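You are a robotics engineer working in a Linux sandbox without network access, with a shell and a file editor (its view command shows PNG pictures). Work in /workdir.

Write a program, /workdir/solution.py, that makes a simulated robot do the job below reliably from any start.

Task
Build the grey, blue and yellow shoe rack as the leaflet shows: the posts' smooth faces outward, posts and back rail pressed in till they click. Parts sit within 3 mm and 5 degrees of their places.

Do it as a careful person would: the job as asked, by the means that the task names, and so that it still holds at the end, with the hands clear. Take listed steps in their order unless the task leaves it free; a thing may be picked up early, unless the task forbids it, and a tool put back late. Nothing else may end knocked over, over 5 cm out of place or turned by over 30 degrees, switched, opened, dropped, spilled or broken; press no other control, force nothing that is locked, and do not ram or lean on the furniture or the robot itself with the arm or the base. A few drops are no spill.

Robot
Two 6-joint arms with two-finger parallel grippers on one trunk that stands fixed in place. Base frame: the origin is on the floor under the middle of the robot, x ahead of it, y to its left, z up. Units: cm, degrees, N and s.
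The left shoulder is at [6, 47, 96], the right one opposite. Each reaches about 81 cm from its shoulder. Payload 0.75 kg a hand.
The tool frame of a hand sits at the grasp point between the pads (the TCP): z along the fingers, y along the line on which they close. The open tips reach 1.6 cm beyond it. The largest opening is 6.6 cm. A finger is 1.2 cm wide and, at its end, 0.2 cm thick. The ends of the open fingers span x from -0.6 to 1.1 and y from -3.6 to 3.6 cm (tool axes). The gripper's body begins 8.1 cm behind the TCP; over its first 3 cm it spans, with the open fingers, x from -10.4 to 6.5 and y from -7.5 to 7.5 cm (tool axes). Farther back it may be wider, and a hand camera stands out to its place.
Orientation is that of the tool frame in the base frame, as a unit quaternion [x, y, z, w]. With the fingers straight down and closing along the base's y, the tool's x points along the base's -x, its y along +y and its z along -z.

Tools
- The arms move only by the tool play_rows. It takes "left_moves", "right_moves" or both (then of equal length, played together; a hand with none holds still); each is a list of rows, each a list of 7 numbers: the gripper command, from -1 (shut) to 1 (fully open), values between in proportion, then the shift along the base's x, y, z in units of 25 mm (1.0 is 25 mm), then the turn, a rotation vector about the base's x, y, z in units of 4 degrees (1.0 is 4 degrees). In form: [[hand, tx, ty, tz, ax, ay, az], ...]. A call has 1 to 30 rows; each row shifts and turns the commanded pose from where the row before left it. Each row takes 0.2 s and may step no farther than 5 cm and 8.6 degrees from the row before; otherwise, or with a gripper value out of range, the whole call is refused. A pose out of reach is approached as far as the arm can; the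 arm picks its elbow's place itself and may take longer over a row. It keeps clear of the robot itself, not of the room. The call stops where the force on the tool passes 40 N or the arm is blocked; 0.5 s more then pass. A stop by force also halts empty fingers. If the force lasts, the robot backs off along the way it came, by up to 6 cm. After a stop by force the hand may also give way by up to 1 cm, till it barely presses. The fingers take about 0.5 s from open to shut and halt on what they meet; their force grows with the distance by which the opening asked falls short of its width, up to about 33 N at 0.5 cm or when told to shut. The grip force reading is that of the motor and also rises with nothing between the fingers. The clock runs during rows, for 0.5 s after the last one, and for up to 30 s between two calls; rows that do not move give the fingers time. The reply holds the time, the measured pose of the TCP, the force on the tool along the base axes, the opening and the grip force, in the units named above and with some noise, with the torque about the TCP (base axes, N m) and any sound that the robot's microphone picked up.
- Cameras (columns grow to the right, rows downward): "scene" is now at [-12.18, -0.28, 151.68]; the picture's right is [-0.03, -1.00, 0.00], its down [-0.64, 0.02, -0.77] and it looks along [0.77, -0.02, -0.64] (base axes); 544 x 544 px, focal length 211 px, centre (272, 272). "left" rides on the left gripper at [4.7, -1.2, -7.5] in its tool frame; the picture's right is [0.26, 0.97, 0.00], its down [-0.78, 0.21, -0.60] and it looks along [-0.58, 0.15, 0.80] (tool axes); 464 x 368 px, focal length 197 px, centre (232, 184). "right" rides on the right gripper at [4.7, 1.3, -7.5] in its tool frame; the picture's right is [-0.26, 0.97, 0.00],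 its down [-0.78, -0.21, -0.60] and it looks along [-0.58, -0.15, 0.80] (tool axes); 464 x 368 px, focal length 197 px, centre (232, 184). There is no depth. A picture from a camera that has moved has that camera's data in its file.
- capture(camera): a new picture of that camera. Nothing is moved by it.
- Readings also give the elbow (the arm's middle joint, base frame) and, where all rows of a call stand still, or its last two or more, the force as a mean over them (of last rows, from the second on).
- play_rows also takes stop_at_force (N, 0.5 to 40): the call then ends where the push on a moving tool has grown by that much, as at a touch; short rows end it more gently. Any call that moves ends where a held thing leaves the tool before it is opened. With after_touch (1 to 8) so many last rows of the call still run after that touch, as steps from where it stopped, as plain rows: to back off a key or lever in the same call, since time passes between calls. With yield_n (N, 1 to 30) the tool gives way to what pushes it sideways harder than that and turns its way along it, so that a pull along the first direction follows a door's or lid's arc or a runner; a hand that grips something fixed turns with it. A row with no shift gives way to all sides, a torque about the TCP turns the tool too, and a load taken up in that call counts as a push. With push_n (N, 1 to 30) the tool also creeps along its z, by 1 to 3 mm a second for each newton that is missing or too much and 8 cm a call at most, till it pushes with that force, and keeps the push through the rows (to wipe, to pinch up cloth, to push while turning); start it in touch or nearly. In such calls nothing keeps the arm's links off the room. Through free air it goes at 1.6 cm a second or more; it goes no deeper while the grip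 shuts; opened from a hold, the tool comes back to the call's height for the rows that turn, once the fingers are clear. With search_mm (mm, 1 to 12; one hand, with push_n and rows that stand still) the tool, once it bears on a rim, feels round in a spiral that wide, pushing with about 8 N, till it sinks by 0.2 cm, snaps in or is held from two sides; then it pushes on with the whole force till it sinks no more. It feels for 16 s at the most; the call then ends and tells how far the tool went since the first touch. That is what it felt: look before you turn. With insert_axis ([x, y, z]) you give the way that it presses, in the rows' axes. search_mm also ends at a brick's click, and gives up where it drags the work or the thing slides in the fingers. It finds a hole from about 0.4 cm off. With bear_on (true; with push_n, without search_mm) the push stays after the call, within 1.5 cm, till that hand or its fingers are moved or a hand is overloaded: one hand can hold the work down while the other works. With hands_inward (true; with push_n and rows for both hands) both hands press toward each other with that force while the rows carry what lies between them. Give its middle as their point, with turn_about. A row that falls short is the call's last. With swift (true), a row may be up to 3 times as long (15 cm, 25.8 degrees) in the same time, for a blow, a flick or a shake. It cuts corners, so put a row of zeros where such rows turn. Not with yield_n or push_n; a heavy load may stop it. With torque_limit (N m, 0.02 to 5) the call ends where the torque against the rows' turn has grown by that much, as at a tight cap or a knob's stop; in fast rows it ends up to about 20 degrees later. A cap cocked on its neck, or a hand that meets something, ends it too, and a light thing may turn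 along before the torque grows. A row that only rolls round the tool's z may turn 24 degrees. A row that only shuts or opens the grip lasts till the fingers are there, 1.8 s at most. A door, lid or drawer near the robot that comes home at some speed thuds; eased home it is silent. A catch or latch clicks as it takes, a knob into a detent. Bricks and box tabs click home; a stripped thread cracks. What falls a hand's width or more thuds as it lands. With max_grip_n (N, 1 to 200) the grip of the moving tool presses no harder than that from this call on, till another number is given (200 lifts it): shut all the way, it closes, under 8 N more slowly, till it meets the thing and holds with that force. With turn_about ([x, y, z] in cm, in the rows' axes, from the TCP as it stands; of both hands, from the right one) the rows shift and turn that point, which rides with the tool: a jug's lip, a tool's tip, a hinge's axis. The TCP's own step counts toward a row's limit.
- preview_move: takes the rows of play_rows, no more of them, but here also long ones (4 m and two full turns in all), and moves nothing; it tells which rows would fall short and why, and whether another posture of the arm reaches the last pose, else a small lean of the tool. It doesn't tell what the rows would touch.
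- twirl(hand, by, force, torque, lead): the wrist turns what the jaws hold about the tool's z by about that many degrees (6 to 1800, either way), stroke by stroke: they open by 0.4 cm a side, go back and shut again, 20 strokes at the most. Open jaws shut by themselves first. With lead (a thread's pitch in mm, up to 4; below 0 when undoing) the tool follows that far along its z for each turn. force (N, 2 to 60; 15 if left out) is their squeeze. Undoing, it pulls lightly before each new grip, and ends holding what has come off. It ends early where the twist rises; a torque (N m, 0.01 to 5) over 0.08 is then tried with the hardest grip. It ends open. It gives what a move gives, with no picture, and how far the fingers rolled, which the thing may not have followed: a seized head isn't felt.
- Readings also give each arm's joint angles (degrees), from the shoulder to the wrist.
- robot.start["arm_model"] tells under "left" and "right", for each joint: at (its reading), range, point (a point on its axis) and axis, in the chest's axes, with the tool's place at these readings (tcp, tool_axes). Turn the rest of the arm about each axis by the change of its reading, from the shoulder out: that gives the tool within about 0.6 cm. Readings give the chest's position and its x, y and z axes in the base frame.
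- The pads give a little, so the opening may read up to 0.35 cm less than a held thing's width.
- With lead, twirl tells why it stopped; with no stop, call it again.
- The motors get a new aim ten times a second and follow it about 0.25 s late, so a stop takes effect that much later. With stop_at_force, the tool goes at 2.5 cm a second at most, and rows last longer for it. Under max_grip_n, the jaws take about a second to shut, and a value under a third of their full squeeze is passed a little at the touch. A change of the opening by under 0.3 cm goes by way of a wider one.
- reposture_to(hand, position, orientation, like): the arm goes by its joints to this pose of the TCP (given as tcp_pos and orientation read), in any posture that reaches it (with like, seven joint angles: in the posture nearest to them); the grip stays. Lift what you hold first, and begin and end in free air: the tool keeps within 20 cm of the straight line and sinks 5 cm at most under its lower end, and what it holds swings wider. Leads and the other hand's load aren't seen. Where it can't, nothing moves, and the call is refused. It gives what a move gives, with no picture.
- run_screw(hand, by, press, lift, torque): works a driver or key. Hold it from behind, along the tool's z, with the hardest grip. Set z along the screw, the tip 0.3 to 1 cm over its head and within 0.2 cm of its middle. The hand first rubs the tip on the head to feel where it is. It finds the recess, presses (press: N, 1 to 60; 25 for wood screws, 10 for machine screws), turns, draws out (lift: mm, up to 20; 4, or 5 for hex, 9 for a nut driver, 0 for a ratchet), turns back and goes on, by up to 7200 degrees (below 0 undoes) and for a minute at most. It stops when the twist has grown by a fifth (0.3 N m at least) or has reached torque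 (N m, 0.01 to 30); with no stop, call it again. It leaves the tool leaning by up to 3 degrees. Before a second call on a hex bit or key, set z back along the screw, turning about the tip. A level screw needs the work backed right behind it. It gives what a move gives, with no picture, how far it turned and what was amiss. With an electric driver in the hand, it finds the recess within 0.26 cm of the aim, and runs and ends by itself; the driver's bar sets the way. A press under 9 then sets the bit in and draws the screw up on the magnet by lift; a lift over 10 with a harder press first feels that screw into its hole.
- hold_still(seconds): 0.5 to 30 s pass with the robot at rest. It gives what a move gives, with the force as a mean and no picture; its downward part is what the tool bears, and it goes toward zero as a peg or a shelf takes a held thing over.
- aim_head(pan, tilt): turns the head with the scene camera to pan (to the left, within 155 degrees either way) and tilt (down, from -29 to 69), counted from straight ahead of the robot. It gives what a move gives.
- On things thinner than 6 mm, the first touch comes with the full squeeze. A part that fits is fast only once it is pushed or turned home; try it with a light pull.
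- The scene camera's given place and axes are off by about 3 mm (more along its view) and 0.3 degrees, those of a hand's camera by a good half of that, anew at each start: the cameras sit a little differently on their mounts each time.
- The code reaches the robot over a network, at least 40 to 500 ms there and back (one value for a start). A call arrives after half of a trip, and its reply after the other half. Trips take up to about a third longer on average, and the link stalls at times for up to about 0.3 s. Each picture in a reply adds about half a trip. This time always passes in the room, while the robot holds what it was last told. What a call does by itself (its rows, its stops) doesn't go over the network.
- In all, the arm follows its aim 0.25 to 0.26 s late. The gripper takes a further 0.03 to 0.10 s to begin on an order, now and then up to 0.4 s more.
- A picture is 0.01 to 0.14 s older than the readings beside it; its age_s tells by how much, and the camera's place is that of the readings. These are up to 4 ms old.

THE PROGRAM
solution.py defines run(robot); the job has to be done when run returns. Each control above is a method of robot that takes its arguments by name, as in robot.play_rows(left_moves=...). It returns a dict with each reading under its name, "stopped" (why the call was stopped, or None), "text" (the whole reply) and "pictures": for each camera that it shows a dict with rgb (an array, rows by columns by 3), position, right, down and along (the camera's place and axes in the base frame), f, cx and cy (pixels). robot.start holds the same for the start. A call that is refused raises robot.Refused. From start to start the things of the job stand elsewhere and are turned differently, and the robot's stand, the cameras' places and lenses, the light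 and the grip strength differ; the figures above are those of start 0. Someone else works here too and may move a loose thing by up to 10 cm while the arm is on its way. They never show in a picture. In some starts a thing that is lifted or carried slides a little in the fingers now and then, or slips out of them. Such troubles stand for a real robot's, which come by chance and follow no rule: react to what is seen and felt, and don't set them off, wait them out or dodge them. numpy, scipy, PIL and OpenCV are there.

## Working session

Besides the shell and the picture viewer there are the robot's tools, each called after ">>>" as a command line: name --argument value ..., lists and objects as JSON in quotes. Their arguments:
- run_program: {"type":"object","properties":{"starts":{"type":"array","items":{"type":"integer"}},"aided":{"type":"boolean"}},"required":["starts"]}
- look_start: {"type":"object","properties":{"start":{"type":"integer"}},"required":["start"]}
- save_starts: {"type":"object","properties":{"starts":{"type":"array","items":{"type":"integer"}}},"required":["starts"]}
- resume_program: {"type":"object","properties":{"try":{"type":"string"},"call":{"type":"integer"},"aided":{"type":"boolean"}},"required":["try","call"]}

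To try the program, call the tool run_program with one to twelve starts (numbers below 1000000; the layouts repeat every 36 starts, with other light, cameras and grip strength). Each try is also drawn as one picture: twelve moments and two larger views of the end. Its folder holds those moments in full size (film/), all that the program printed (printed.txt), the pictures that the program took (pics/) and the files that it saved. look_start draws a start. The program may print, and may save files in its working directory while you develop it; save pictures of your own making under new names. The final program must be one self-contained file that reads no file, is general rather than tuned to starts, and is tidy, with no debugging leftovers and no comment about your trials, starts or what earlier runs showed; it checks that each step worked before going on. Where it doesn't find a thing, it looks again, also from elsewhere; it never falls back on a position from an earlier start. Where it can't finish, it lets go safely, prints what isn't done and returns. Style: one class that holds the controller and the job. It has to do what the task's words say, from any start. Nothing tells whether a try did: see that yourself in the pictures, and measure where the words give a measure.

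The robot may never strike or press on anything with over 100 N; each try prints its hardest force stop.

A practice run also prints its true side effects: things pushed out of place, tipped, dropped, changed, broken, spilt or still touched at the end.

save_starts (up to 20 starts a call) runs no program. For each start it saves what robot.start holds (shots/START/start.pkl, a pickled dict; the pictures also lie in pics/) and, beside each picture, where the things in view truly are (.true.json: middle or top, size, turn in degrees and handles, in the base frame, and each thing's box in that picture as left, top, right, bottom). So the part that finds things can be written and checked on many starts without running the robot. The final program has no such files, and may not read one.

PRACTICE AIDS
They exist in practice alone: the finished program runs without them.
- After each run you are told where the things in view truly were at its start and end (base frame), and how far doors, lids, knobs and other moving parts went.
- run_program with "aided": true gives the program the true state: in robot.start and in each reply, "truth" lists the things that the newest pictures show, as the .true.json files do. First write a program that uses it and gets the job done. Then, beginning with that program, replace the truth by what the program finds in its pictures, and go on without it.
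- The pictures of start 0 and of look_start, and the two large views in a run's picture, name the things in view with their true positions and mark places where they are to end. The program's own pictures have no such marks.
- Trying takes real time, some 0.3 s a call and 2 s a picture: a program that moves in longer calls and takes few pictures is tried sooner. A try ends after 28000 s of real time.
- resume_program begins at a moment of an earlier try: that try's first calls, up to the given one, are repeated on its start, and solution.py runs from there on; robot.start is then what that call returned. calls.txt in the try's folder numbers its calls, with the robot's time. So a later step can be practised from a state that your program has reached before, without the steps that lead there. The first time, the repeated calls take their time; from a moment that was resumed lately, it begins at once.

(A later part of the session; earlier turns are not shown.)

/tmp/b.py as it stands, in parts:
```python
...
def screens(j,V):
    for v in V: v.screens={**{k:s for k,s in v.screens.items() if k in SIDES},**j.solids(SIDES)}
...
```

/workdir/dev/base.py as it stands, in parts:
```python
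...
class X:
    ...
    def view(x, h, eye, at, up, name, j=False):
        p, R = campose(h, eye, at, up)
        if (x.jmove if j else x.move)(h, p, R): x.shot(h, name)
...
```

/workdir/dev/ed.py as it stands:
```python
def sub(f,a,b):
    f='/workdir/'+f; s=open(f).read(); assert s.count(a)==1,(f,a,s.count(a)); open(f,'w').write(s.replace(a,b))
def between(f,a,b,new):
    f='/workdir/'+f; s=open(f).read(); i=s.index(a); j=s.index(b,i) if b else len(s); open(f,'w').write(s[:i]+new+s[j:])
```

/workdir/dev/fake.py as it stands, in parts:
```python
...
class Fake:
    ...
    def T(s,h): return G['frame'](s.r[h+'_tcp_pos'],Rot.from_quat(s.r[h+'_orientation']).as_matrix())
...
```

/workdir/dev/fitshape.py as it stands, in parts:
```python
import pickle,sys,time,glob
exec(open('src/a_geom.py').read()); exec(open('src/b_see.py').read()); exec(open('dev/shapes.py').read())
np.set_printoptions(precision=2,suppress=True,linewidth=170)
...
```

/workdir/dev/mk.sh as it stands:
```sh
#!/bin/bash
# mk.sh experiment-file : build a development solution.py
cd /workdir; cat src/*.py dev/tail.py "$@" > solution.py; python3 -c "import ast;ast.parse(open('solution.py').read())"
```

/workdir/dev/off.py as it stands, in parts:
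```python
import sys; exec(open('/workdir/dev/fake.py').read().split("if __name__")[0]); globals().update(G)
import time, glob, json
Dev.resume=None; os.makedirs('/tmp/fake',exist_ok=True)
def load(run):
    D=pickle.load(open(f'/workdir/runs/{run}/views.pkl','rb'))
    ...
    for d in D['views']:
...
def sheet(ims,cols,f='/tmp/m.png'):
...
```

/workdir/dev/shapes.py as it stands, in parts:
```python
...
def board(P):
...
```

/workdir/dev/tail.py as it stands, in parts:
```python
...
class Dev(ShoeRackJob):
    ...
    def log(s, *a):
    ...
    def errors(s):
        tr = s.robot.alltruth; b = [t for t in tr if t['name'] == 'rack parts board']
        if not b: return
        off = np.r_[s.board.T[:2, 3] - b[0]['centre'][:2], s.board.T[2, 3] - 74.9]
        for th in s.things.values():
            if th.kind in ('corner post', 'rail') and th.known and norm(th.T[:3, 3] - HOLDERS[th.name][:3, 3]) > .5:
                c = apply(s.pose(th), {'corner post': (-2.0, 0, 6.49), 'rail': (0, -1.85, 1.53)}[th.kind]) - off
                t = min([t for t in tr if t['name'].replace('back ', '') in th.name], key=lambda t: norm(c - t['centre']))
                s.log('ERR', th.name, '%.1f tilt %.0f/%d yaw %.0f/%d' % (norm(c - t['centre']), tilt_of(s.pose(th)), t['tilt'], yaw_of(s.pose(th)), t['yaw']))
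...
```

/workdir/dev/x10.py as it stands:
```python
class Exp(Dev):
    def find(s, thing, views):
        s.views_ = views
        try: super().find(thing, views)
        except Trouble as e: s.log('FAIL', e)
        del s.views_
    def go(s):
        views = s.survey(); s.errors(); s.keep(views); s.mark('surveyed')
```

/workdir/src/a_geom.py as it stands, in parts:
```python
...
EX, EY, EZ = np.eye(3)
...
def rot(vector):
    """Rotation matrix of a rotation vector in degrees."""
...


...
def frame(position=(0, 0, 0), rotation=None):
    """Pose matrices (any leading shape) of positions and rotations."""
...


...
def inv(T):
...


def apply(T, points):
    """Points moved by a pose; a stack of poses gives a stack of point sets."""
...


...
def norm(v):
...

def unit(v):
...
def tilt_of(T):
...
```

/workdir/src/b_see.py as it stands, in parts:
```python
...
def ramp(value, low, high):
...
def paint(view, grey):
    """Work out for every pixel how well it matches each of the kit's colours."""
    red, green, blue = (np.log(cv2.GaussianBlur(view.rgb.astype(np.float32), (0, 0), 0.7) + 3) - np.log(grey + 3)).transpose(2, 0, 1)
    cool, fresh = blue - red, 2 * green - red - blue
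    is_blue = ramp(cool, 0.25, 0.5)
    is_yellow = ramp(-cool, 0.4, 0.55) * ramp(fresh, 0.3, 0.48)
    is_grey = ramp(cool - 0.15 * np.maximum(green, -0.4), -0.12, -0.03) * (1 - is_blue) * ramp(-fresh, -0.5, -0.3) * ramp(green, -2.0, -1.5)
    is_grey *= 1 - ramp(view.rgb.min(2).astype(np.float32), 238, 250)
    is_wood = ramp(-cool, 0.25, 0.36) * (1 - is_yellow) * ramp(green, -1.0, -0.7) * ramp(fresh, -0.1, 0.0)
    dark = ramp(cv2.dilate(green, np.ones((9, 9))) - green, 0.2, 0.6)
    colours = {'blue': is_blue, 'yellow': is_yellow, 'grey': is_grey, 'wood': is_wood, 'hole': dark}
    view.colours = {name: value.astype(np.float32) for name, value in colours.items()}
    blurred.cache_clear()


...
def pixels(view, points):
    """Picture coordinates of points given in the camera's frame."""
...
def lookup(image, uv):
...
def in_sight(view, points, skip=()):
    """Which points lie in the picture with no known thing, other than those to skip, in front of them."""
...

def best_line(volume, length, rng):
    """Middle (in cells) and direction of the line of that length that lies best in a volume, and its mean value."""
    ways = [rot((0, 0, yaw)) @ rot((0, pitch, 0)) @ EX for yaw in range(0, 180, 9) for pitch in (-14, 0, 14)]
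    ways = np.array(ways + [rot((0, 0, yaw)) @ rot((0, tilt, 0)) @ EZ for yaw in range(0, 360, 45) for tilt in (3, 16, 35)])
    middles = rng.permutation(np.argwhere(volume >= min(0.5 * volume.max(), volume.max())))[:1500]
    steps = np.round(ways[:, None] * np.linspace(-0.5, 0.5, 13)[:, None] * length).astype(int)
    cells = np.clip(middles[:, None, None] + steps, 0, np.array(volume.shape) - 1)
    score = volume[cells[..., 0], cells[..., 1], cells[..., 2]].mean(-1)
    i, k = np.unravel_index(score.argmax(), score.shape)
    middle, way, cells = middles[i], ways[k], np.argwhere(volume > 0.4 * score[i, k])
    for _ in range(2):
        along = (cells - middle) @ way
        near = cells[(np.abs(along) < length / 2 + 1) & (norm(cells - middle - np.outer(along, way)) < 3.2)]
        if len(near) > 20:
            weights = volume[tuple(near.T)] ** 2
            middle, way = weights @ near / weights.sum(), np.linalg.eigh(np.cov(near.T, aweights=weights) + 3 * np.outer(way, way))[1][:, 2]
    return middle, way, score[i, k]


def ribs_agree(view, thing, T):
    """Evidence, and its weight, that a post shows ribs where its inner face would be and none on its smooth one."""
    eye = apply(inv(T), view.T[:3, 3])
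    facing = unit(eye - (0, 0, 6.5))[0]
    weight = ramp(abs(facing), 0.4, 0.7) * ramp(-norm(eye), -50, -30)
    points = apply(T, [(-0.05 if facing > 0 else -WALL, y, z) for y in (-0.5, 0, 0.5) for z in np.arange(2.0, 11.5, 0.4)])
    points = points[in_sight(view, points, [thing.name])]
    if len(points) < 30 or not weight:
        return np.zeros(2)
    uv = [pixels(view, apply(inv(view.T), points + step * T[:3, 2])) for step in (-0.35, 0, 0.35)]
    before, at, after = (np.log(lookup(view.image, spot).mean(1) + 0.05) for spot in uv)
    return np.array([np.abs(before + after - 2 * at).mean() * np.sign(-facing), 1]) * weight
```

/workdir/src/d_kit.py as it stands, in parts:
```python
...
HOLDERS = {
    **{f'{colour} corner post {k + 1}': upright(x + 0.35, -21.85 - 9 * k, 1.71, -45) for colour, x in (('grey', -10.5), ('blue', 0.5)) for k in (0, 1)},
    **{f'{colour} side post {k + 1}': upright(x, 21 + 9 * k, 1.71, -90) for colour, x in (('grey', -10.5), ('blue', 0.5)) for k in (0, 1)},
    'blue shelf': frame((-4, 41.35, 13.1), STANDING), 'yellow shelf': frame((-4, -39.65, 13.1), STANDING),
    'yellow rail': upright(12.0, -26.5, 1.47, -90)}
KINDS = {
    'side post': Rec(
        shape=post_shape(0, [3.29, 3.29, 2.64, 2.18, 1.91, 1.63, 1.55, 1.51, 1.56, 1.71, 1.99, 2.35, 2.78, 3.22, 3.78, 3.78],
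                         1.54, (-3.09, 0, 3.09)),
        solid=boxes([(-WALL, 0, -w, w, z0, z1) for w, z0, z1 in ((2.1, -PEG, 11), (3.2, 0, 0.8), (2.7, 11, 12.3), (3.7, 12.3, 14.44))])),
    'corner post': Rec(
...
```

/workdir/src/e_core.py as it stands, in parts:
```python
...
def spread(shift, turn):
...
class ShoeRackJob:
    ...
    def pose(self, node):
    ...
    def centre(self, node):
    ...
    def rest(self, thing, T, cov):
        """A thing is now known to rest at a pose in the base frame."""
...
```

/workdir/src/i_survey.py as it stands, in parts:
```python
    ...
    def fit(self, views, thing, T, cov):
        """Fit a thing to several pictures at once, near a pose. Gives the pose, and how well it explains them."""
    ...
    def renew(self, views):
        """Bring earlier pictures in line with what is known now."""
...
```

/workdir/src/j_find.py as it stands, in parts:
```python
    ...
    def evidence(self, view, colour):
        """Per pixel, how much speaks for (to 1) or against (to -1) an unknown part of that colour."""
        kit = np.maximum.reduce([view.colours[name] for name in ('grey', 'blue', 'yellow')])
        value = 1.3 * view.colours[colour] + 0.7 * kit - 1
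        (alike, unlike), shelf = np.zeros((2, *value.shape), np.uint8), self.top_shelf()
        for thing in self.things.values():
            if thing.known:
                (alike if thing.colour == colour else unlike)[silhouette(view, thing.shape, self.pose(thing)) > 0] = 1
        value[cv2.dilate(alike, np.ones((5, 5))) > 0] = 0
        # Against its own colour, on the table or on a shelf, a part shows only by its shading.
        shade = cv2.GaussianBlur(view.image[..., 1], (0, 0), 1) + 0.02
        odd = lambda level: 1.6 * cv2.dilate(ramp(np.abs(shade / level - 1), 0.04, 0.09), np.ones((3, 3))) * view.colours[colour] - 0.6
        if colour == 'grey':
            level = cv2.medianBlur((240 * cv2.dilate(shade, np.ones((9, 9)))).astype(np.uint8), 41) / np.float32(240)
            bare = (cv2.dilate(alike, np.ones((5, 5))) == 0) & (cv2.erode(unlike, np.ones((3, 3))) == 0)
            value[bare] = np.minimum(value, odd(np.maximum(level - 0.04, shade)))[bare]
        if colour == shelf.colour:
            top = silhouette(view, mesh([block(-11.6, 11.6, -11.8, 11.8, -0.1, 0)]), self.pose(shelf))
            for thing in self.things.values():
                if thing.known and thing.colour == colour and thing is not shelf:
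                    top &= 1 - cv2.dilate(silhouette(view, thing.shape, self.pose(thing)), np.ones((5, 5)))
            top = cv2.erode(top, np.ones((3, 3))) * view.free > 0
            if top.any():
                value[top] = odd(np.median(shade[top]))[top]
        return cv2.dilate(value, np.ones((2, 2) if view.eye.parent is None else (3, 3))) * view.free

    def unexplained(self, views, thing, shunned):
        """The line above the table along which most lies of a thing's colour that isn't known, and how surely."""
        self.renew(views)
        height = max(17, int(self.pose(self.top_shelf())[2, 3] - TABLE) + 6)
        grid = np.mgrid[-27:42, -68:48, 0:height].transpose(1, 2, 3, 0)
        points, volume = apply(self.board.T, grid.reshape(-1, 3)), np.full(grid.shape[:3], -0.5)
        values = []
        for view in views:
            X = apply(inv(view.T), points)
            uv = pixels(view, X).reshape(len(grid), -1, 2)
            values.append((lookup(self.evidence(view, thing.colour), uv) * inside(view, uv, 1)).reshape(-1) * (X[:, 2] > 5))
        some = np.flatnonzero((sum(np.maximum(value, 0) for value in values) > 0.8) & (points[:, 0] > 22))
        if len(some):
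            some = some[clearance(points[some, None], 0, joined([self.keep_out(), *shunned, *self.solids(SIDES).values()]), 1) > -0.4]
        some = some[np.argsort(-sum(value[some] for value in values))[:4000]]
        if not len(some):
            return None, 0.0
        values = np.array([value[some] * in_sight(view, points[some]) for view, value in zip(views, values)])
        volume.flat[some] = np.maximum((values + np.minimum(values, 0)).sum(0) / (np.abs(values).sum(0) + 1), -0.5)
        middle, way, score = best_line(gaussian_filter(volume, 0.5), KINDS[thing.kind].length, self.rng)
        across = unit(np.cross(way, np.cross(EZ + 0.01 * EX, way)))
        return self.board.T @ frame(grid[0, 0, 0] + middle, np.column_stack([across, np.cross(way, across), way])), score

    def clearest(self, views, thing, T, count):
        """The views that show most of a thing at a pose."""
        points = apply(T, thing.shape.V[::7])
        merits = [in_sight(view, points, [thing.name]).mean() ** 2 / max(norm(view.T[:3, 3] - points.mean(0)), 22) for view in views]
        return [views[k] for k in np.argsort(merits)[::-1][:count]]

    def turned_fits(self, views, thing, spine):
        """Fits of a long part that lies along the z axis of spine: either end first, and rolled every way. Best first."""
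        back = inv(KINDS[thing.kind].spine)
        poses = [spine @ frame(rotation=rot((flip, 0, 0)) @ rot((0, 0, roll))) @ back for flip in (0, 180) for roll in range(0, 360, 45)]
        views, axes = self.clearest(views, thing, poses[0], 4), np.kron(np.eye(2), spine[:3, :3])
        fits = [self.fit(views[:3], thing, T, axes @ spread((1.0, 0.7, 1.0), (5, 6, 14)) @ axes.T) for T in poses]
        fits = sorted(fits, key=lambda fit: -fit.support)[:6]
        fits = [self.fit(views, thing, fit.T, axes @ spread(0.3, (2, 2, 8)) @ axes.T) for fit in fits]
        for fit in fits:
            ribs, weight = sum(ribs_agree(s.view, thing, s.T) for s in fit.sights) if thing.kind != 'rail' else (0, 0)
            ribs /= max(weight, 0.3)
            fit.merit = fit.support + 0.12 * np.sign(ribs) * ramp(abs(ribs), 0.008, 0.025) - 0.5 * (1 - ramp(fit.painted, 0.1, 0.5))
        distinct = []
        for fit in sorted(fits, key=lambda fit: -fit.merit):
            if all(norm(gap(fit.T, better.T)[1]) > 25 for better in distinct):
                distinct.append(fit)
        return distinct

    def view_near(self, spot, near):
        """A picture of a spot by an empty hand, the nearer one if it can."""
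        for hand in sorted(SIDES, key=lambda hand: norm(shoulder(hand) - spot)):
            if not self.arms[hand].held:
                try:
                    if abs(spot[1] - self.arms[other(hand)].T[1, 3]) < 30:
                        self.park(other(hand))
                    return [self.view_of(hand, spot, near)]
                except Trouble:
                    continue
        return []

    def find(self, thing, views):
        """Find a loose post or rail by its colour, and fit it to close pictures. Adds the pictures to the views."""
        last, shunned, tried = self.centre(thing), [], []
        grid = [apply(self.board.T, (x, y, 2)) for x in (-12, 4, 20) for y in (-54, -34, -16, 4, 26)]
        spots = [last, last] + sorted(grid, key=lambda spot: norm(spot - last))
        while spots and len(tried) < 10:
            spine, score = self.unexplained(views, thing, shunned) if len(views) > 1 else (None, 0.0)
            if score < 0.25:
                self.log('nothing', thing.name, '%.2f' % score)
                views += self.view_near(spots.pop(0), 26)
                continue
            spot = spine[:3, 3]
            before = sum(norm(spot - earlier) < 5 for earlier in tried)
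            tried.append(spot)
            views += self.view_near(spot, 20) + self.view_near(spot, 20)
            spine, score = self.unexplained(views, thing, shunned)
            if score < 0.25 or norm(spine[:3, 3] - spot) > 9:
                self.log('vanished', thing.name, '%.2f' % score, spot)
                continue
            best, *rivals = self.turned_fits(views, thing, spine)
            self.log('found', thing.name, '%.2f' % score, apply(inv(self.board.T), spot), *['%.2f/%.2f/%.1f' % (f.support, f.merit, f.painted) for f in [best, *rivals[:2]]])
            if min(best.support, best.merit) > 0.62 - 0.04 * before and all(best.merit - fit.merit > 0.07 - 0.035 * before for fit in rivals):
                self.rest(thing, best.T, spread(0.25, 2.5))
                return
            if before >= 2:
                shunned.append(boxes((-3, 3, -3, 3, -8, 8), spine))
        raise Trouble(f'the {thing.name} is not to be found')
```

```bash
cd /workdir && cat > dev/fd.sh <<'E'
for r in /workdir/runs/$1*; do echo "== $(basename $r)"; grep -E "found|nothing|vanished|FAIL|ERR" $r/notes.txt | sed 's/  */ /g; s/corner post/cp/; s/\[[^]]* [^]]*\] //' | cut -c1-130; done
E
bash dev/fd.sh 026
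```

```text
== 026_start0
[31] found blue cp 1 0.83 0.89/0.89/0.8 0.61/0.61/0.6 0.54/0.54/0.6
[35] found yellow rail 0.54 0.88/0.88/0.6 0.72/0.72/0.7 0.55/0.55/0.6
[39] found grey cp 1 0.70 0.85/0.97/0.5 0.75/0.63/0.6 0.65/0.53/0.6
[39] ERR grey cp 1 0.4 tilt 90/90 yaw 12/-80
[39] ERR blue cp 1 0.3 tilt 87/87 yaw -162/119
[39] ERR yellow rail 0.2 tilt 2/0 yaw -7/-6
== 026_start11
[28] found yellow rail 0.83 0.78/0.78/0.8 0.65/0.65/0.7 0.64/0.64/0.8
[33] vanished grey cp 1 0.56 [ 44.86 -27.72 81.89]
[38] found grey cp 1 0.52 0.83/0.83/0.6 0.56/0.55/0.5 0.55/0.55/0.6
[42] found grey cp 2 0.45 0.71/0.70/0.4 0.59/0.47/0.6 0.45/0.45/0.7
[42] ERR grey cp 1 0.4 tilt 88/88 yaw -81/-170
[42] ERR grey cp 2 0.4 tilt 14/14 yaw -80/-126
[42] ERR yellow rail 0.3 tilt 100/97 yaw -99/-100
== 026_start19
[28] found blue cp 2 0.74 0.44/0.44/0.6 0.54/0.42/0.7 0.45/0.36/0.8
[32] found blue cp 2 0.78 0.59/0.71/0.8 0.52/0.52/0.9 0.55/0.51/0.8
[36] found yellow rail 0.64 0.88/0.88/0.5 0.75/0.75/0.5
[40] found grey cp 2 0.62 0.72/0.84/0.8 0.65/0.77/0.6 0.61/0.61/0.7
[44] found grey cp 2 0.66 0.72/0.84/0.6 0.71/0.83/0.8 0.76/0.64/0.8
[48] found grey cp 2 0.65 0.73/0.85/0.7 0.74/0.74/0.9 0.76/0.64/0.8
[48] ERR grey cp 2 0.5 tilt 84/83 yaw -15/-91
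[48] ERR blue cp 2 3.6 tilt 137/100 yaw -172/90
[48] ERR yellow rail 0.2 tilt 2/0 yaw 62/62
== 026_start21
[28] found blue cp 1 0.75 0.80/0.80/0.8 0.59/0.59/0.6 0.55/0.55/0.7
[32] found yellow rail 0.83 0.84/0.84/0.6 0.66/0.66/0.5 0.48/0.48/0.6
[37] found grey cp 2 0.56 0.79/0.76/0.4 0.56/0.44/0.5 0.55/0.33/0.4
[37] ERR grey cp 2 0.1 tilt 19/19 yaw -82/-130
[37] ERR blue cp 1 0.0 tilt 86/87 yaw -142/115
[37] ERR yellow rail 0.2 tilt 2/0 yaw 109/109
== 026_start22
[30] vanished blue cp 1 0.79 [ 39.77 -28.14 75.97]
[34] found blue cp 1 0.81 0.84/0.94/0.7 0.70/0.70/0.6 0.63/0.70/0.5
[38] found blue cp 2 0.81 0.83/0.89/0.5 0.71/0.69/0.5 0.69/0.62/0.6
[42] found yellow rail 0.89 0.78/0.78/0.8 0.73/0.73/0.9 0.72/0.72/0.9
[46] found yellow rail 0.91 0.79/0.79/0.8 0.74/0.74/0.9 0.63/0.63/0.8
[50] found grey cp 2 0.73 0.67/0.79/0.7 0.56/0.47/0.8 0.59/0.47/0.5
[50] ERR grey cp 2 0.7 tilt 78/77 yaw 4/-88
[50] ERR blue cp 1 0.4 tilt 90/90 yaw 115/14
[50] ERR blue cp 2 0.3 tilt 90/90 yaw -163/92
[50] ERR yellow rail 0.3 tilt 89/90 yaw 92/91
== 026_start25
[28] found blue cp 1 0.79 0.88/1.00/0.6 0.69/0.81/0.7 0.61/0.73/0.6
[32] found blue cp 2 0.79 0.90/1.02/0.7 0.59/0.71/0.6 0.75/0.63/0.7
[36] found grey cp 1 0.72 0.81/0.93/0.7 0.68/0.80/0.7 0.69/0.57/0.8
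[40] found grey cp 2 0.72 0.83/0.95/0.6 0.58/0.70/0.6 0.71/0.59/0.8
[40] ERR grey cp 1 0.1 tilt 91/90 yaw 161/71
[40] ERR grey cp 2 0.3 tilt 98/97 yaw -138/12
[40] ERR blue cp 1 0.2 tilt 81/81 yaw -177/103
[40] ERR blue cp 2 0.1 tilt 91/90 yaw -58/-147
== 026_start26
[29] found blue cp 1 0.80 0.88/1.00/0.7 0.70/0.58/0.7 0.66/0.54/0.7
[33] found blue cp 2 0.70 0.84/0.96/0.8 0.63/0.51/0.7 0.60/0.48/0.8
[37] found grey cp 1 0.77 0.82/0.94/0.9 0.58/0.70/0.7 0.68/0.56/0.9
[41] found grey cp 2 0.69 0.75/0.86/0.5 0.70/0.58/0.7 0.62/0.50/0.7
[41] ERR grey cp 1 0.2 tilt 90/90 yaw -81/-172
[41] ERR grey cp 2 0.3 tilt 90/90 yaw 5/-80
[41] ERR blue cp 1 0.2 tilt 90/90 yaw 177/84
[41] ERR blue cp 2 0.2 tilt 90/90 yaw -16/-105
== 026_start29
[29] found blue cp 2 0.80 0.77/0.84/0.8 0.60/0.67/0.7 0.63/0.56/0.8
[33] found grey cp 2 0.64 0.77/0.89/0.8 0.60/0.72/0.7 0.48/0.48/0.7
[33] ERR grey cp 2 0.2 tilt 90/89 yaw 30/-90
[33] ERR blue cp 2 0.1 tilt 90/91 yaw -138/86
== 026_start32
[29] found blue cp 2 0.69 0.92/1.04/0.8 0.63/0.75/0.6 0.77/0.65/0.8
[33] found yellow rail 0.78 0.86/0.86/0.8 0.74/0.74/0.7 0.68/0.68/0.8
[38] vanished grey cp 2 0.45 [54.16 17.27 87.41]
[42] vanished grey cp 2 0.37 [27.07 36.43 89.89]
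[46] vanished grey cp 2 0.25 [50.75 38.87 86.89]
[50] found grey cp 2 0.33 0.33/0.18/0.4 0.21/0.12/0.3 0.33/0.10/0.4
[54] found grey cp 2 0.26 0.51/0.49/0.5 0.48/0.43/0.5 0.42/0.14/0.3
[58] found grey cp 2 0.31 0.48/0.34/0.5 0.35/0.29/0.5 0.27/0.15/0.4
[58] nothing grey cp 2 0.24
[60] nothing grey cp 2 0.24
[66] vanished grey cp 2 0.25 [ 52.98 -50.95 75.84]
[66] nothing grey cp 2 0.25
[68] nothing grey cp 2 0.24
[70] nothing grey cp 2 0.24
[76] found grey cp 2 0.28 0.29/0.25/0.4 0.29/0.12/0.4 0.26/0.01/0.3
[80] found grey cp 2 0.28 0.40/0.33/0.4 0.35/0.22/0.4 0.29/0.19/0.4
[80] nothing grey cp 2 0.24
[82] nothing grey cp 2 0.20
[84] nothing grey cp 2 0.18
[86] nothing grey cp 2 0.18
[88] nothing grey cp 2 0.21
[95] found grey cp 2 0.35 0.88/0.87/0.4 0.73/0.61/0.6 0.61/0.49/0.6
[95] ERR grey cp 2 0.2 tilt 12/13 yaw -97/-143
[95] ERR blue cp 2 0.4 tilt 90/90 yaw -147/123
[95] ERR yellow rail 0.2 tilt 99/98 yaw -108/-107
== 026_start5
[29] found blue cp 2 0.58 0.87/0.99/0.5 0.70/0.82/0.6 0.59/0.71/0.5
[33] found yellow rail 0.73 0.87/0.87/0.8 0.73/0.73/0.6 0.72/0.72/0.8
[33] ERR blue cp 2 0.3 tilt 12/12 yaw -83/-128
[33] ERR yellow rail 0.3 tilt 90/90 yaw 90/89
```

```bash
cd /workdir && cat > /tmp/t.py <<'E'
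j,V,tr=load('026_start32'); th=j.things['grey corner post 2']; th.known=False; j.renew(V)
for v in V: v.screens.pop(th.name,None)
ims=[]
c=j.centre(th); sel=[v for v in V if in_sight(v,c[None]).all()]; print([V.index(v) for v in sel])
for v in sel[:3]+sel[-1:]:
    uv=pixels(v,apply(inv(v.T),c)); r=40 if v.eye.parent is None else 70
    e=j.evidence(v,'grey'); cr=lambda im: cv2.resize(cv2.getRectSubPix(im,(2*r,2*r),tuple(map(float,uv))),(280,280),interpolation=cv2.INTER_NEAREST)
    ims+= [cr(np.ascontiguousarray(v.rgb[:,:,::-1])),cr(np.dstack([np.clip(-e,0,1)*255,np.clip(e,0,1)*255,0*e]).astype(np.uint8))]
    p=pixels(v,apply(inv(v.T),apply(j.pose(th),[(-.3,0,z) for z in (2,5,8,11)]))); px=lookup(v.rgb,p[None])[0].astype(float); l=np.log(px+3)-np.log(v.eye.grey+3)
    print(px.astype(int).tolist(),'cool',(l[:,2]-l[:,0]).round(2),'green',l[:,1].round(2),'fresh',(2*l[:,1]-l[:,0]-l[:,2]).round(2))
sheet(ims,4)
E
OMP_NUM_THREADS=1 timeout 100 python3 dev/off.py /tmp/t.py
```

```text
[0, 4, 5, 6, 26, 39, 40, 41, 42]
[[65, 67, 63], [63, 62, 53], [65, 67, 63], [77, 79, 74]] cool [-0.13 -0.26 -0.13 -0.13] green [-0.71 -0.78 -0.71 -0.55] fresh [0.01 0.05 0.01 0.01]
[[49, 50, 48], [58, 59, 57], [54, 56, 52], [50, 51, 48]] cool [-0.05 -0.04 -0.06 -0.07] green [-1.02 -0.86 -0.91 -1.  ] fresh [ 0.   -0.01  0.05  0.02]
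[[58, 51, 34], [55, 49, 33], [54, 47, 33], [40, 33, 18]] cool [-0.53 -0.5  -0.49 -0.74] green [-1.   -1.04 -1.08 -1.41] fresh [0.2  0.2  0.14 0.31]
[[55, 56, 53], [60, 60, 57], [54, 55, 51], [47, 48, 43]] cool [-0.06 -0.08 -0.08 -0.11] green [-0.91 -0.85 -0.93 -1.06] fresh [ 0.01 -0.01  0.03  0.07]
0.8 s
```

View /tmp/m.png

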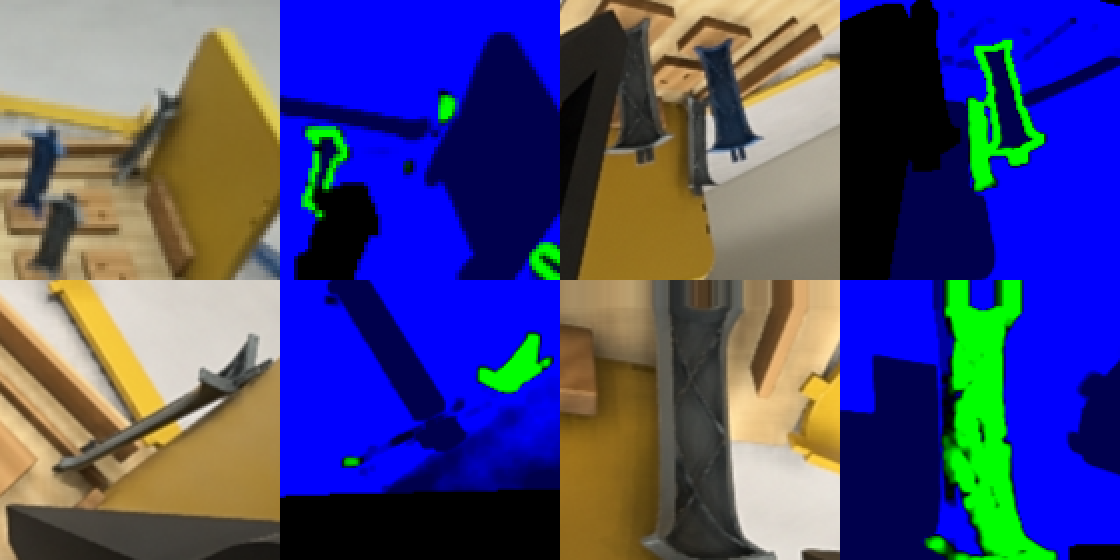

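```bash
cd /workdir && python3 - <<'E'
exec(open('/workdir/dev/ed.py').read())
sub('src/b_see.py','''    is_grey = ramp(cool - 0.15 * np.maximum(green, -0.4), -0.12, -0.03) * (1 - is_blue) * ramp(-fresh, -0.5, -0.3) * ramp(green, -2.0, -1.5)
''','''    # A dark face takes on the warmth of what is round it.
    in_shade = ramp(np.exp(blue) - np.exp(red), -0.22, -0.14) * ramp(-green, 0.5, 0.8)
    is_grey = np.maximum(ramp(cool - 0.15 * np.maximum(green, -0.4), -0.12, -0.03), in_shade)
    is_grey *= (1 - is_blue) * ramp(-fresh, -0.5, -0.3) * ramp(green, -2.0, -1.5)
''')
sub('src/j_find.py','''            value[bare] = np.minimum(value, odd(np.maximum(level - 0.04, shade)))[bare]
''','''            value[bare] = np.minimum(value, odd(np.maximum(level - 0.04, shade)))[bare]
            value = np.minimum(value, 1 - cv2.dilate(view.colours['blue'], np.ones((5, 5))))
''')
E
dev/mk.sh dev/x10.py; cat > /tmp/b.py <<'E'
def tcentre(th,T): return apply(T,{'corner post':(-2.0,0,6.49),'rail':(0,-1.85,1.53)}[th.kind])
def cmp(j,th,T,tr):
    b=[t for t in tr if t['name']=='rack parts board'][0]; off=np.r_[j.board.T[:2,3]-b['centre'][:2],j.board.T[2,3]-74.9]
    c=tcentre(th,T)-off; t=min([t for t in tr if t['name'].replace('back ','') in th.name],key=lambda t:norm(c-t['centre']))
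    return 'e%.1f t%+.0f'%(norm(c-t['centre']),tilt_of(T)-t['tilt'])
def forget(j,V):
    L=[t for t in j.things.values() if t.name in HOLDERS and norm(t.T[:3,3]-HOLDERS[t.name][:3,3])>.5]
    for t in L:
        t.known=False
        for v in V: v.screens.pop(t.name,None)
    return sorted(L,key=lambda t:t.colour=='grey')
if sys.argv[1]=='/tmp/b.py':
  for n in sys.argv[2].split(','):
    j,V,tr=load('026_start'+n); print('==',n)
    for th in forget(j,V):
        sp,sc=j.unexplained(V[:9],th,[]); t0=time.time()
        near=sorted(V[9:],key=lambda v:norm(pixels(v,apply(inv(v.T),sp[:3,3]))-v.centre)/100+norm(v.T[:3,3]-sp[:3,3])/10)[:2]
        W=V[:9]+near; sp2,sc2=j.unexplained(W,th,[])
        F=j.turned_fits(W,th,sp2); print(' ',th.name.replace('corner post',''),'%.2f %.2f'%(sc,sc2),' | '.join('%.2f/%.2f %s'%(f.support,f.merit,cmp(j,th,f.T,tr)) for f in F[:2]),'%.1fs'%(time.time()-t0))
        j.rest(th,F[0].T,spread(.2,2))
E
(OMP_NUM_THREADS=1 python3 dev/off.py /tmp/b.py 0,5,11,19,21 > /tmp/o1 & OMP_NUM_THREADS=1 python3 dev/off.py /tmp/b.py 22,25,26,29,32 > /tmp/o2; wait; cat /tmp/o1 /tmp/o2)
```

```text
== 0
  blue  1 0.80 0.83 0.89/0.89 e0.3 t+0 | 0.60/0.60 e0.1 t+5 1.4s
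  yellow rail 0.53 0.54 0.89/0.89 e0.2 t+2 | 0.73/0.73 e1.3 t+177 1.4s
  grey  1 0.70 0.71 0.79/0.91 e0.4 t-0 | 0.61/0.61 e3.6 t-1 1.4s
== 5
  blue  2 0.59 0.64 0.87/0.99 e0.2 t+0 | 0.60/0.72 e0.2 t+157 1.4s
  yellow rail 0.65 0.72 0.88/0.88 e0.3 t-0 | 0.74/0.74 e1.2 t+1 1.4s
== 11
  yellow rail 0.78 0.84 0.79/0.79 e0.4 t+3 | 0.65/0.65 e3.3 t-26 1.1s
  grey  1 0.66 0.71 0.73/0.85 e0.3 t+0 | 0.51/0.51 e3.6 t+1 1.4s
  grey  2 0.58 0.54 0.80/0.80 e0.4 t+0 | 0.58/0.57 e0.3 t+4 1.2s
== 19
  blue  2 0.68 0.72 0.52/0.64 e1.6 t+38 | 0.42/0.42 e3.0 t-61 1.2s
  yellow rail 0.67 0.60 0.87/0.87 e0.2 t+1 | 0.68/0.68 e1.6 t+164 1.2s
  grey  2 0.57 0.50 0.29/0.29 e32.9 t+177 | 0.25/0.25 e33.5 t+3 0.9s
== 21
  blue  1 0.71 0.76 0.81/0.81 e0.2 t-0 | 0.59/0.59 e0.3 t+7 1.3s
  yellow rail 0.80 0.82 0.84/0.84 e0.2 t+2 | 0.66/0.66 e1.4 t+178 1.3s
  grey  2 0.56 0.58 0.77/0.89 e0.1 t-0 | 0.58/0.70 e0.2 t+142 1.5s
22.9 s
== 22
  blue  1 0.76 0.80 0.78/0.84 e0.4 t-1 | 0.62/0.67 e0.4 t+2 1.5s
  blue  2 0.76 0.78 0.84/0.92 e0.4 t-1 | 0.79/0.79 e3.7 t-1 1.3s
  yellow rail 0.80 0.85 0.73/0.73 e0.4 t-4 | 0.70/0.70 e3.7 t-20 1.6s
  grey  2 0.73 0.69 0.65/0.77 e0.5 t+0 | 0.56/0.68 e0.5 t+28 1.8s
== 25
  blue  1 0.76 0.79 0.87/0.99 e0.2 t+1 | 0.71/0.83 e3.7 t-0 1.1s
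  blue  2 0.74 0.77 0.90/1.02 e0.3 t+1 | 0.71/0.71 e3.4 t-1 1.2s
  grey  1 0.73 0.73 0.68/0.80 e0.7 t-1 | 0.61/0.73 e0.8 t-13 1.1s
  grey  2 0.73 0.67 0.78/0.90 e0.4 t-0 | 0.57/0.57 e2.7 t+2 1.1s
== 26
  blue  1 0.77 0.80 0.89/1.01 e0.3 t-1 | 0.73/0.61 e3.4 t-1 1.1s
  blue  2 0.48 0.70 0.45/0.57 e2.8 t+21 | 0.51/0.39 e0.5 t+23 1.1s
  grey  1 0.63 0.64 0.74/0.86 e0.4 t-0 | 0.70/0.82 e0.8 t-2 1.2s
  grey  2 0.61 0.73 0.81/0.93 e0.2 t+0 | 0.71/0.59 e3.0 t-0 1.2s
== 29
  blue  2 0.71 0.80 0.72/0.80 e0.1 t-1 | 0.63/0.56 e3.3 t-2 1.2s
  grey  2 0.43 0.53 0.59/0.71 e0.5 t+2 | 0.54/0.66 e1.7 t+1 1.3s
== 32
  blue  2 0.46 0.69 0.92/1.04 e0.4 t-0 | 0.74/0.74 e3.8 t-0 1.2s
  yellow rail 0.75 0.78 0.87/0.87 e0.1 t+1 | 0.75/0.75 e1.5 t-19 1.7s
  grey  2 0.52 0.58 0.86/0.98 e0.2 t-0 | 0.74/0.62 e3.5 t-1 1.5s
28.5 s
```

```bash
cd /workdir && cat > /tmp/t.py <<'E'
exec(open('/tmp/b.py').read())
ims=[]
for n,k in (('19',0),('26',1)):
    j,V,tr=load('026_start'+n); L=forget(j,V)
    for t in L[:k]: t.known=True
    th=L[k]; sp,sc=j.unexplained(V[:9],th,[])
    near=sorted(V[9:],key=lambda v:norm(pixels(v,apply(inv(v.T),sp[:3,3]))-v.centre)/100+norm(v.T[:3,3]-sp[:3,3])/10)[:2]
    W=V[:9]+near; sp2,sc2=j.unexplained(W,th,[]); print(sp2[:3,3],sp2[:3,2],j.board.T[:3,3],[t['centre'] for t in tr if t['name']=='blue corner post'])
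    for v in j.clearest(W,th,sp2@inv(KINDS[th.kind].spine),4):
        im=np.ascontiguousarray(v.rgb[:,:,::-1]); p=pixels(v,apply(inv(v.T),apply(sp2,[(0,0,-7),(0,0,7)]))); cv2.line(im,*[tuple(x) for x in p.astype(int).tolist()],(0,0,255),1)
        ims.append(cv2.resize(cv2.getRectSubPix(im,(170,170),tuple(map(float,p.mean(0)))),(340,340))[::-1,::-1])
sheet(ims,4)
E
OMP_NUM_THREADS=1 timeout 100 python3 dev/off.py /tmp/t.py
```

```text
[ 50.31 -41.51  77.35] [-0.45 -0.33 -0.83] [50.21 -7.08 74.89] [[49.9, -27.4, 83.1], [49.1, -42.0, 78.1]]
[ 63.77 -56.81  77.72] [-0.83 -0.03  0.55] [52.8  -6.32 74.92] [[37.0, -15.1, 76.8], [63.5, -54.9, 75.9]]
1.9 s
```

View /tmp/m.png

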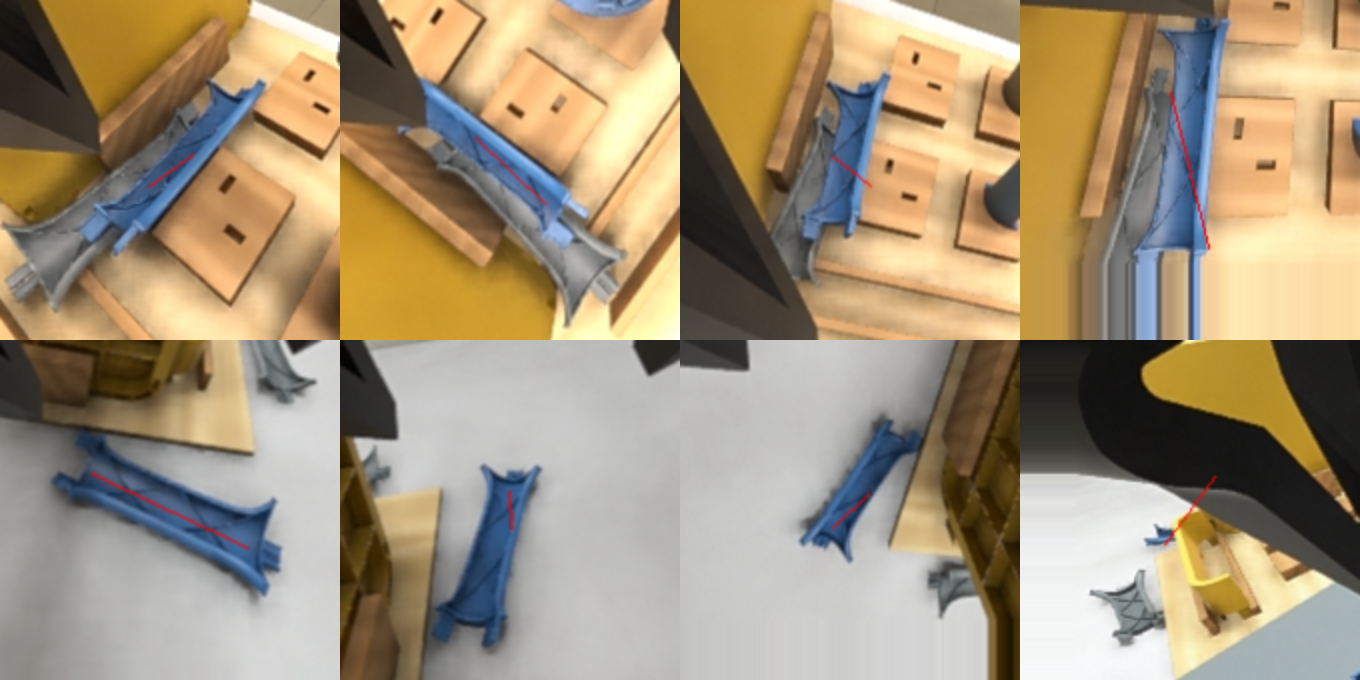

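```bash
cd /workdir && python3 - <<'E'
exec(open('/workdir/dev/ed.py').read())
between('src/b_see.py',"def best_line(","def ribs_agree(",'''def best_line(volume, length, slopes, rng):
    """Middle (in cells), direction and mean value of the line that lies best in a volume, at one of the slopes."""
    ways = np.array([rot((0, 0, yaw)) @ rot((0, -slope, 0)) @ EX for slope in slopes for yaw in range(0, 360, 10 + slope // 3)])
    middles = rng.permutation(np.argwhere(volume >= min(0.5 * volume.max(), volume.max())))[:1500]
    steps = np.round(ways[:, None] * np.linspace(-0.5, 0.5, 13)[:, None] * length).astype(int)
    cells = np.clip(middles[:, None, None] + steps, 0, np.array(volume.shape) - 1)
    score = volume[cells[..., 0], cells[..., 1], cells[..., 2]].mean(-1)
    i, k = np.unravel_index(score.argmax(), score.shape)
    middle, way, cells = middles[i], ways[k], np.argwhere(volume > 0.4 * score[i, k])
    for _ in range(2):
        along = (cells - middle) @ way
        near = cells[(np.abs(along) < length / 2 + 1) & (norm(cells - middle - np.outer(along, way)) < 2.8)]
        if len(near) > 20:
            weights = volume[tuple(near.T)] ** 2
            middle = weights @ near / weights.sum()
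            way = np.linalg.eigh(np.cov(near.T, aweights=weights) + 8 * np.outer(ways[k], ways[k]))[1][:, 2]
    return middle, way, score[i, k]


''')
sub('src/j_find.py','"""The line above the table along which most lies of a thing\'s colour that isn\'t known, and how surely."""','"""Lines above the table along which something of a thing\'s colour lies that isn\'t known, the surest first."""')
between('src/j_find.py',"            return None, 0.0\n","    def clearest(",'''            return []
        values = np.array([value[some] * in_sight(view, points[some]) for view, value in zip(views, values)])
        volume.flat[some] = np.maximum((values + np.minimum(values, 0)).sum(0) / (np.abs(values).sum(0) + 1), -0.5)
        volume, lines = gaussian_filter(volume, 0.5), []
        for slopes in ((0, 12), (30, 50), (72, 85)):
            middle, way, score = best_line(volume, KINDS[thing.kind].length, slopes, self.rng)
            across = unit(np.cross(way, np.cross(EZ + 0.01 * EX, way)))
            lines.append((score, self.board.T @ frame(grid[0, 0, 0] + middle, np.column_stack([across, np.cross(way, across), way]))))
        lines.sort(key=lambda line: -line[0])
        self.log('lines', *['%.2f' % line[0] for line in lines])
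        return [spine for score, spine in lines if score > max(0.25, 0.7 * lines[0][0])]

''')
between('src/j_find.py',"    def turned_fits(","        for fit in fits:\n            ribs",'''    def turned_fits(self, views, thing, spines):
        """Fits of a long part that lies along the z axis of a spine: either end first, and rolled every way. Best first."""
        back, fits = inv(KINDS[thing.kind].spine), []
        views = self.clearest(views, thing, spines[0] @ back, 4)
        along = lambda T, cov: np.kron(np.eye(2), T[:3, :3]) @ cov @ np.kron(np.eye(2), T[:3, :3].T)
        for spine in spines:
            poses = [spine @ frame(rotation=rot((flip, 0, 0)) @ rot((0, 0, roll))) @ back for flip in (0, 180) for roll in range(0, 360, 45)]
            fits += [self.fit(views[:3], thing, T, along(spine, spread((1.0, 0.7, 1.0), (5, 6, 14)))) for T in poses]
        for count, size in ((8, 0.5), (6, 0.25)):
            fits = sorted(fits, key=lambda fit: -fit.support)[:count]
            fits = [self.fit(views, thing, fit.T, along(fit.T @ inv(back), spread(size, (7 * size, 7 * size, 20 * size)))) for fit in fits]
''')
between('src/j_find.py',"            spine, score = self.unexplained(views, thing, shunned) if","            self.log('found'",'''            spines = self.unexplained(views, thing, shunned) if len(views) > 1 else []
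            if not spines:
                self.log('nothing', thing.name)
                views += self.view_near(spots.pop(0), 26)
                continue
            spot = spines[0][:3, 3]
            before = sum(norm(spot - earlier) < 5 for earlier in tried)
            tried.append(spot)
            views += self.view_near(spot, 20) + self.view_near(spot, 20)
            spines = [spine for spine in self.unexplained(views, thing, shunned) if norm(spine[:3, 3] - spot) < 9]
            if not spines:
                self.log('vanished', thing.name, spot)
                continue
            best, *rivals = self.turned_fits(views, thing, spines)
''')
sub('src/j_find.py',"thing.name, '%.2f' % score, apply(inv(self.board.T), spot)","thing.name, apply(inv(self.board.T), spot)")
sub('src/j_find.py',"(-3, 3, -3, 3, -8, 8), spine)","(-3, 3, -3, 3, -8, 8), spines[0])")
sub('src/j_find.py',"> 0.62 - 0.04 * before","> 0.66 - 0.04 * before")
s=open('/tmp/b.py').read()
s=s.replace("sp,sc=j.unexplained(V[:9],th,[]);","j.log=lambda *a:0; sp=j.unexplained(V[:9],th,[])[0];").replace("sp2,sc2=j.unexplained(W,th,[])","sp2=[x for x in j.unexplained(W,th,[]) if norm(x[:3,3]-sp[:3,3])<9]").replace("'%.2f %.2f'%(sc,sc2)","len(sp2)")
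open('/tmp/b.py','w').write(s)
E
dev/mk.sh dev/x10.py; (OMP_NUM_THREADS=1 python3 dev/off.py /tmp/b.py 0,5,11,19,21 > /tmp/o1 & OMP_NUM_THREADS=1 python3 dev/off.py /tmp/b.py 22,25,26,29,32 > /tmp/o2; wait; cat /tmp/o1 /tmp/o2)
```

```text
== 0
  blue  1 3 0.89/0.89 e0.3 t+0 | 0.59/0.59 e0.2 t+5 4.1s
  yellow rail 1 0.89/0.89 e0.2 t+2 | 0.73/0.73 e1.3 t+178 2.3s
  grey  1 3 0.83/0.95 e0.4 t+0 | 0.73/0.61 e3.2 t+2 3.9s
== 5
  blue  2 1 0.85/0.97 e0.2 t+0 | 0.62/0.74 e0.2 t+157 2.1s
  yellow rail 2 0.88/0.88 e0.3 t-1 | 0.75/0.75 e1.2 t+1 3.3s
== 11
  yellow rail 1 0.78/0.78 e0.3 t+4 | 0.65/0.65 e1.7 t-19 2.3s
  grey  1 1 0.74/0.86 e0.3 t+0 | 0.47/0.47 e3.6 t+0 2.7s
  grey  2 3 0.78/0.78 e0.4 t+0 4.2s
== 19
  blue  2 3 0.91/1.03 e0.2 t+1 | 0.78/0.90 e0.4 t-19 4.7s
  yellow rail 1 0.86/0.86 e0.2 t+1 | 0.71/0.69 e1.5 t+179 3.5s
  grey  2 1 0.82/0.94 e0.2 t+0 | 0.66/0.78 e0.7 t+14 3.5s
== 21
  blue  1 3 0.82/0.82 e0.2 t-1 | 0.57/0.57 e0.2 t+7 6.3s
  yellow rail 2 0.83/0.83 e0.2 t+2 | 0.65/0.65 e1.4 t+178 2.7s
  grey  2 1 0.80/0.92 e0.2 t-0 | 0.58/0.70 e0.2 t+142 2.5s
55.2 s
== 22
  blue  1 2 0.85/0.93 e0.4 t-1 | 0.82/0.82 e3.7 t-1 3.2s
  blue  2 3 0.78/0.84 e0.4 t+0 | 0.61/0.67 e0.4 t+2 3.8s
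  yellow rail 2 0.73/0.73 e0.4 t-4 | 0.70/0.70 e2.6 t-16 3.5s
  grey  2 3 0.70/0.82 e0.5 t-0 | 0.58/0.70 e3.8 t-0 4.9s
== 25
  blue  1 1 0.86/0.98 e0.2 t+1 | 0.72/0.84 e3.6 t+0 2.1s
  blue  2 3 0.90/1.02 e0.3 t+1 | 0.81/0.81 e3.6 t+0 4.1s
  grey  1 3 0.80/0.92 e0.4 t+1 | 0.75/0.63 e3.4 t+2 4.3s
  grey  2 3 0.81/0.93 e0.1 t+0 | 0.63/0.75 e0.3 t+1 3.7s
== 26
  blue  1 3 0.90/1.02 e0.4 t-1 | 0.77/0.65 e3.7 t-1 3.9s
  blue  2 3 0.84/0.96 e0.1 t+0 | 0.64/0.76 e0.4 t+2 4.4s
  grey  1 3 0.72/0.84 e0.8 t-0 | 0.71/0.83 e0.5 t+0 4.6s
  grey  2 2 0.82/0.94 e0.2 t+0 | 0.70/0.58 e2.8 t+3 2.2s
== 29
  blue  2 3 0.73/0.80 e0.2 t-1 | 0.56/0.61 e0.1 t+1 3.3sTraceback (most recent call last):
  File "/workdir/dev/off.py", line 16, in <module>
    t_=time.time(); exec(open(sys.argv[1]).read()); print('%.1f s'%(time.time()-t_))
                    ~~~~^^^^^^^^^^^^^^^^^^^^^^^^^^
  File "<string>", line 19, in <module>
  File "solution.py", line 1641, in turned_fits
    views = self.clearest(views, thing, spines[0] @ back, 4)
                                        ~~~~~~^^^
IndexError: list index out of range
```

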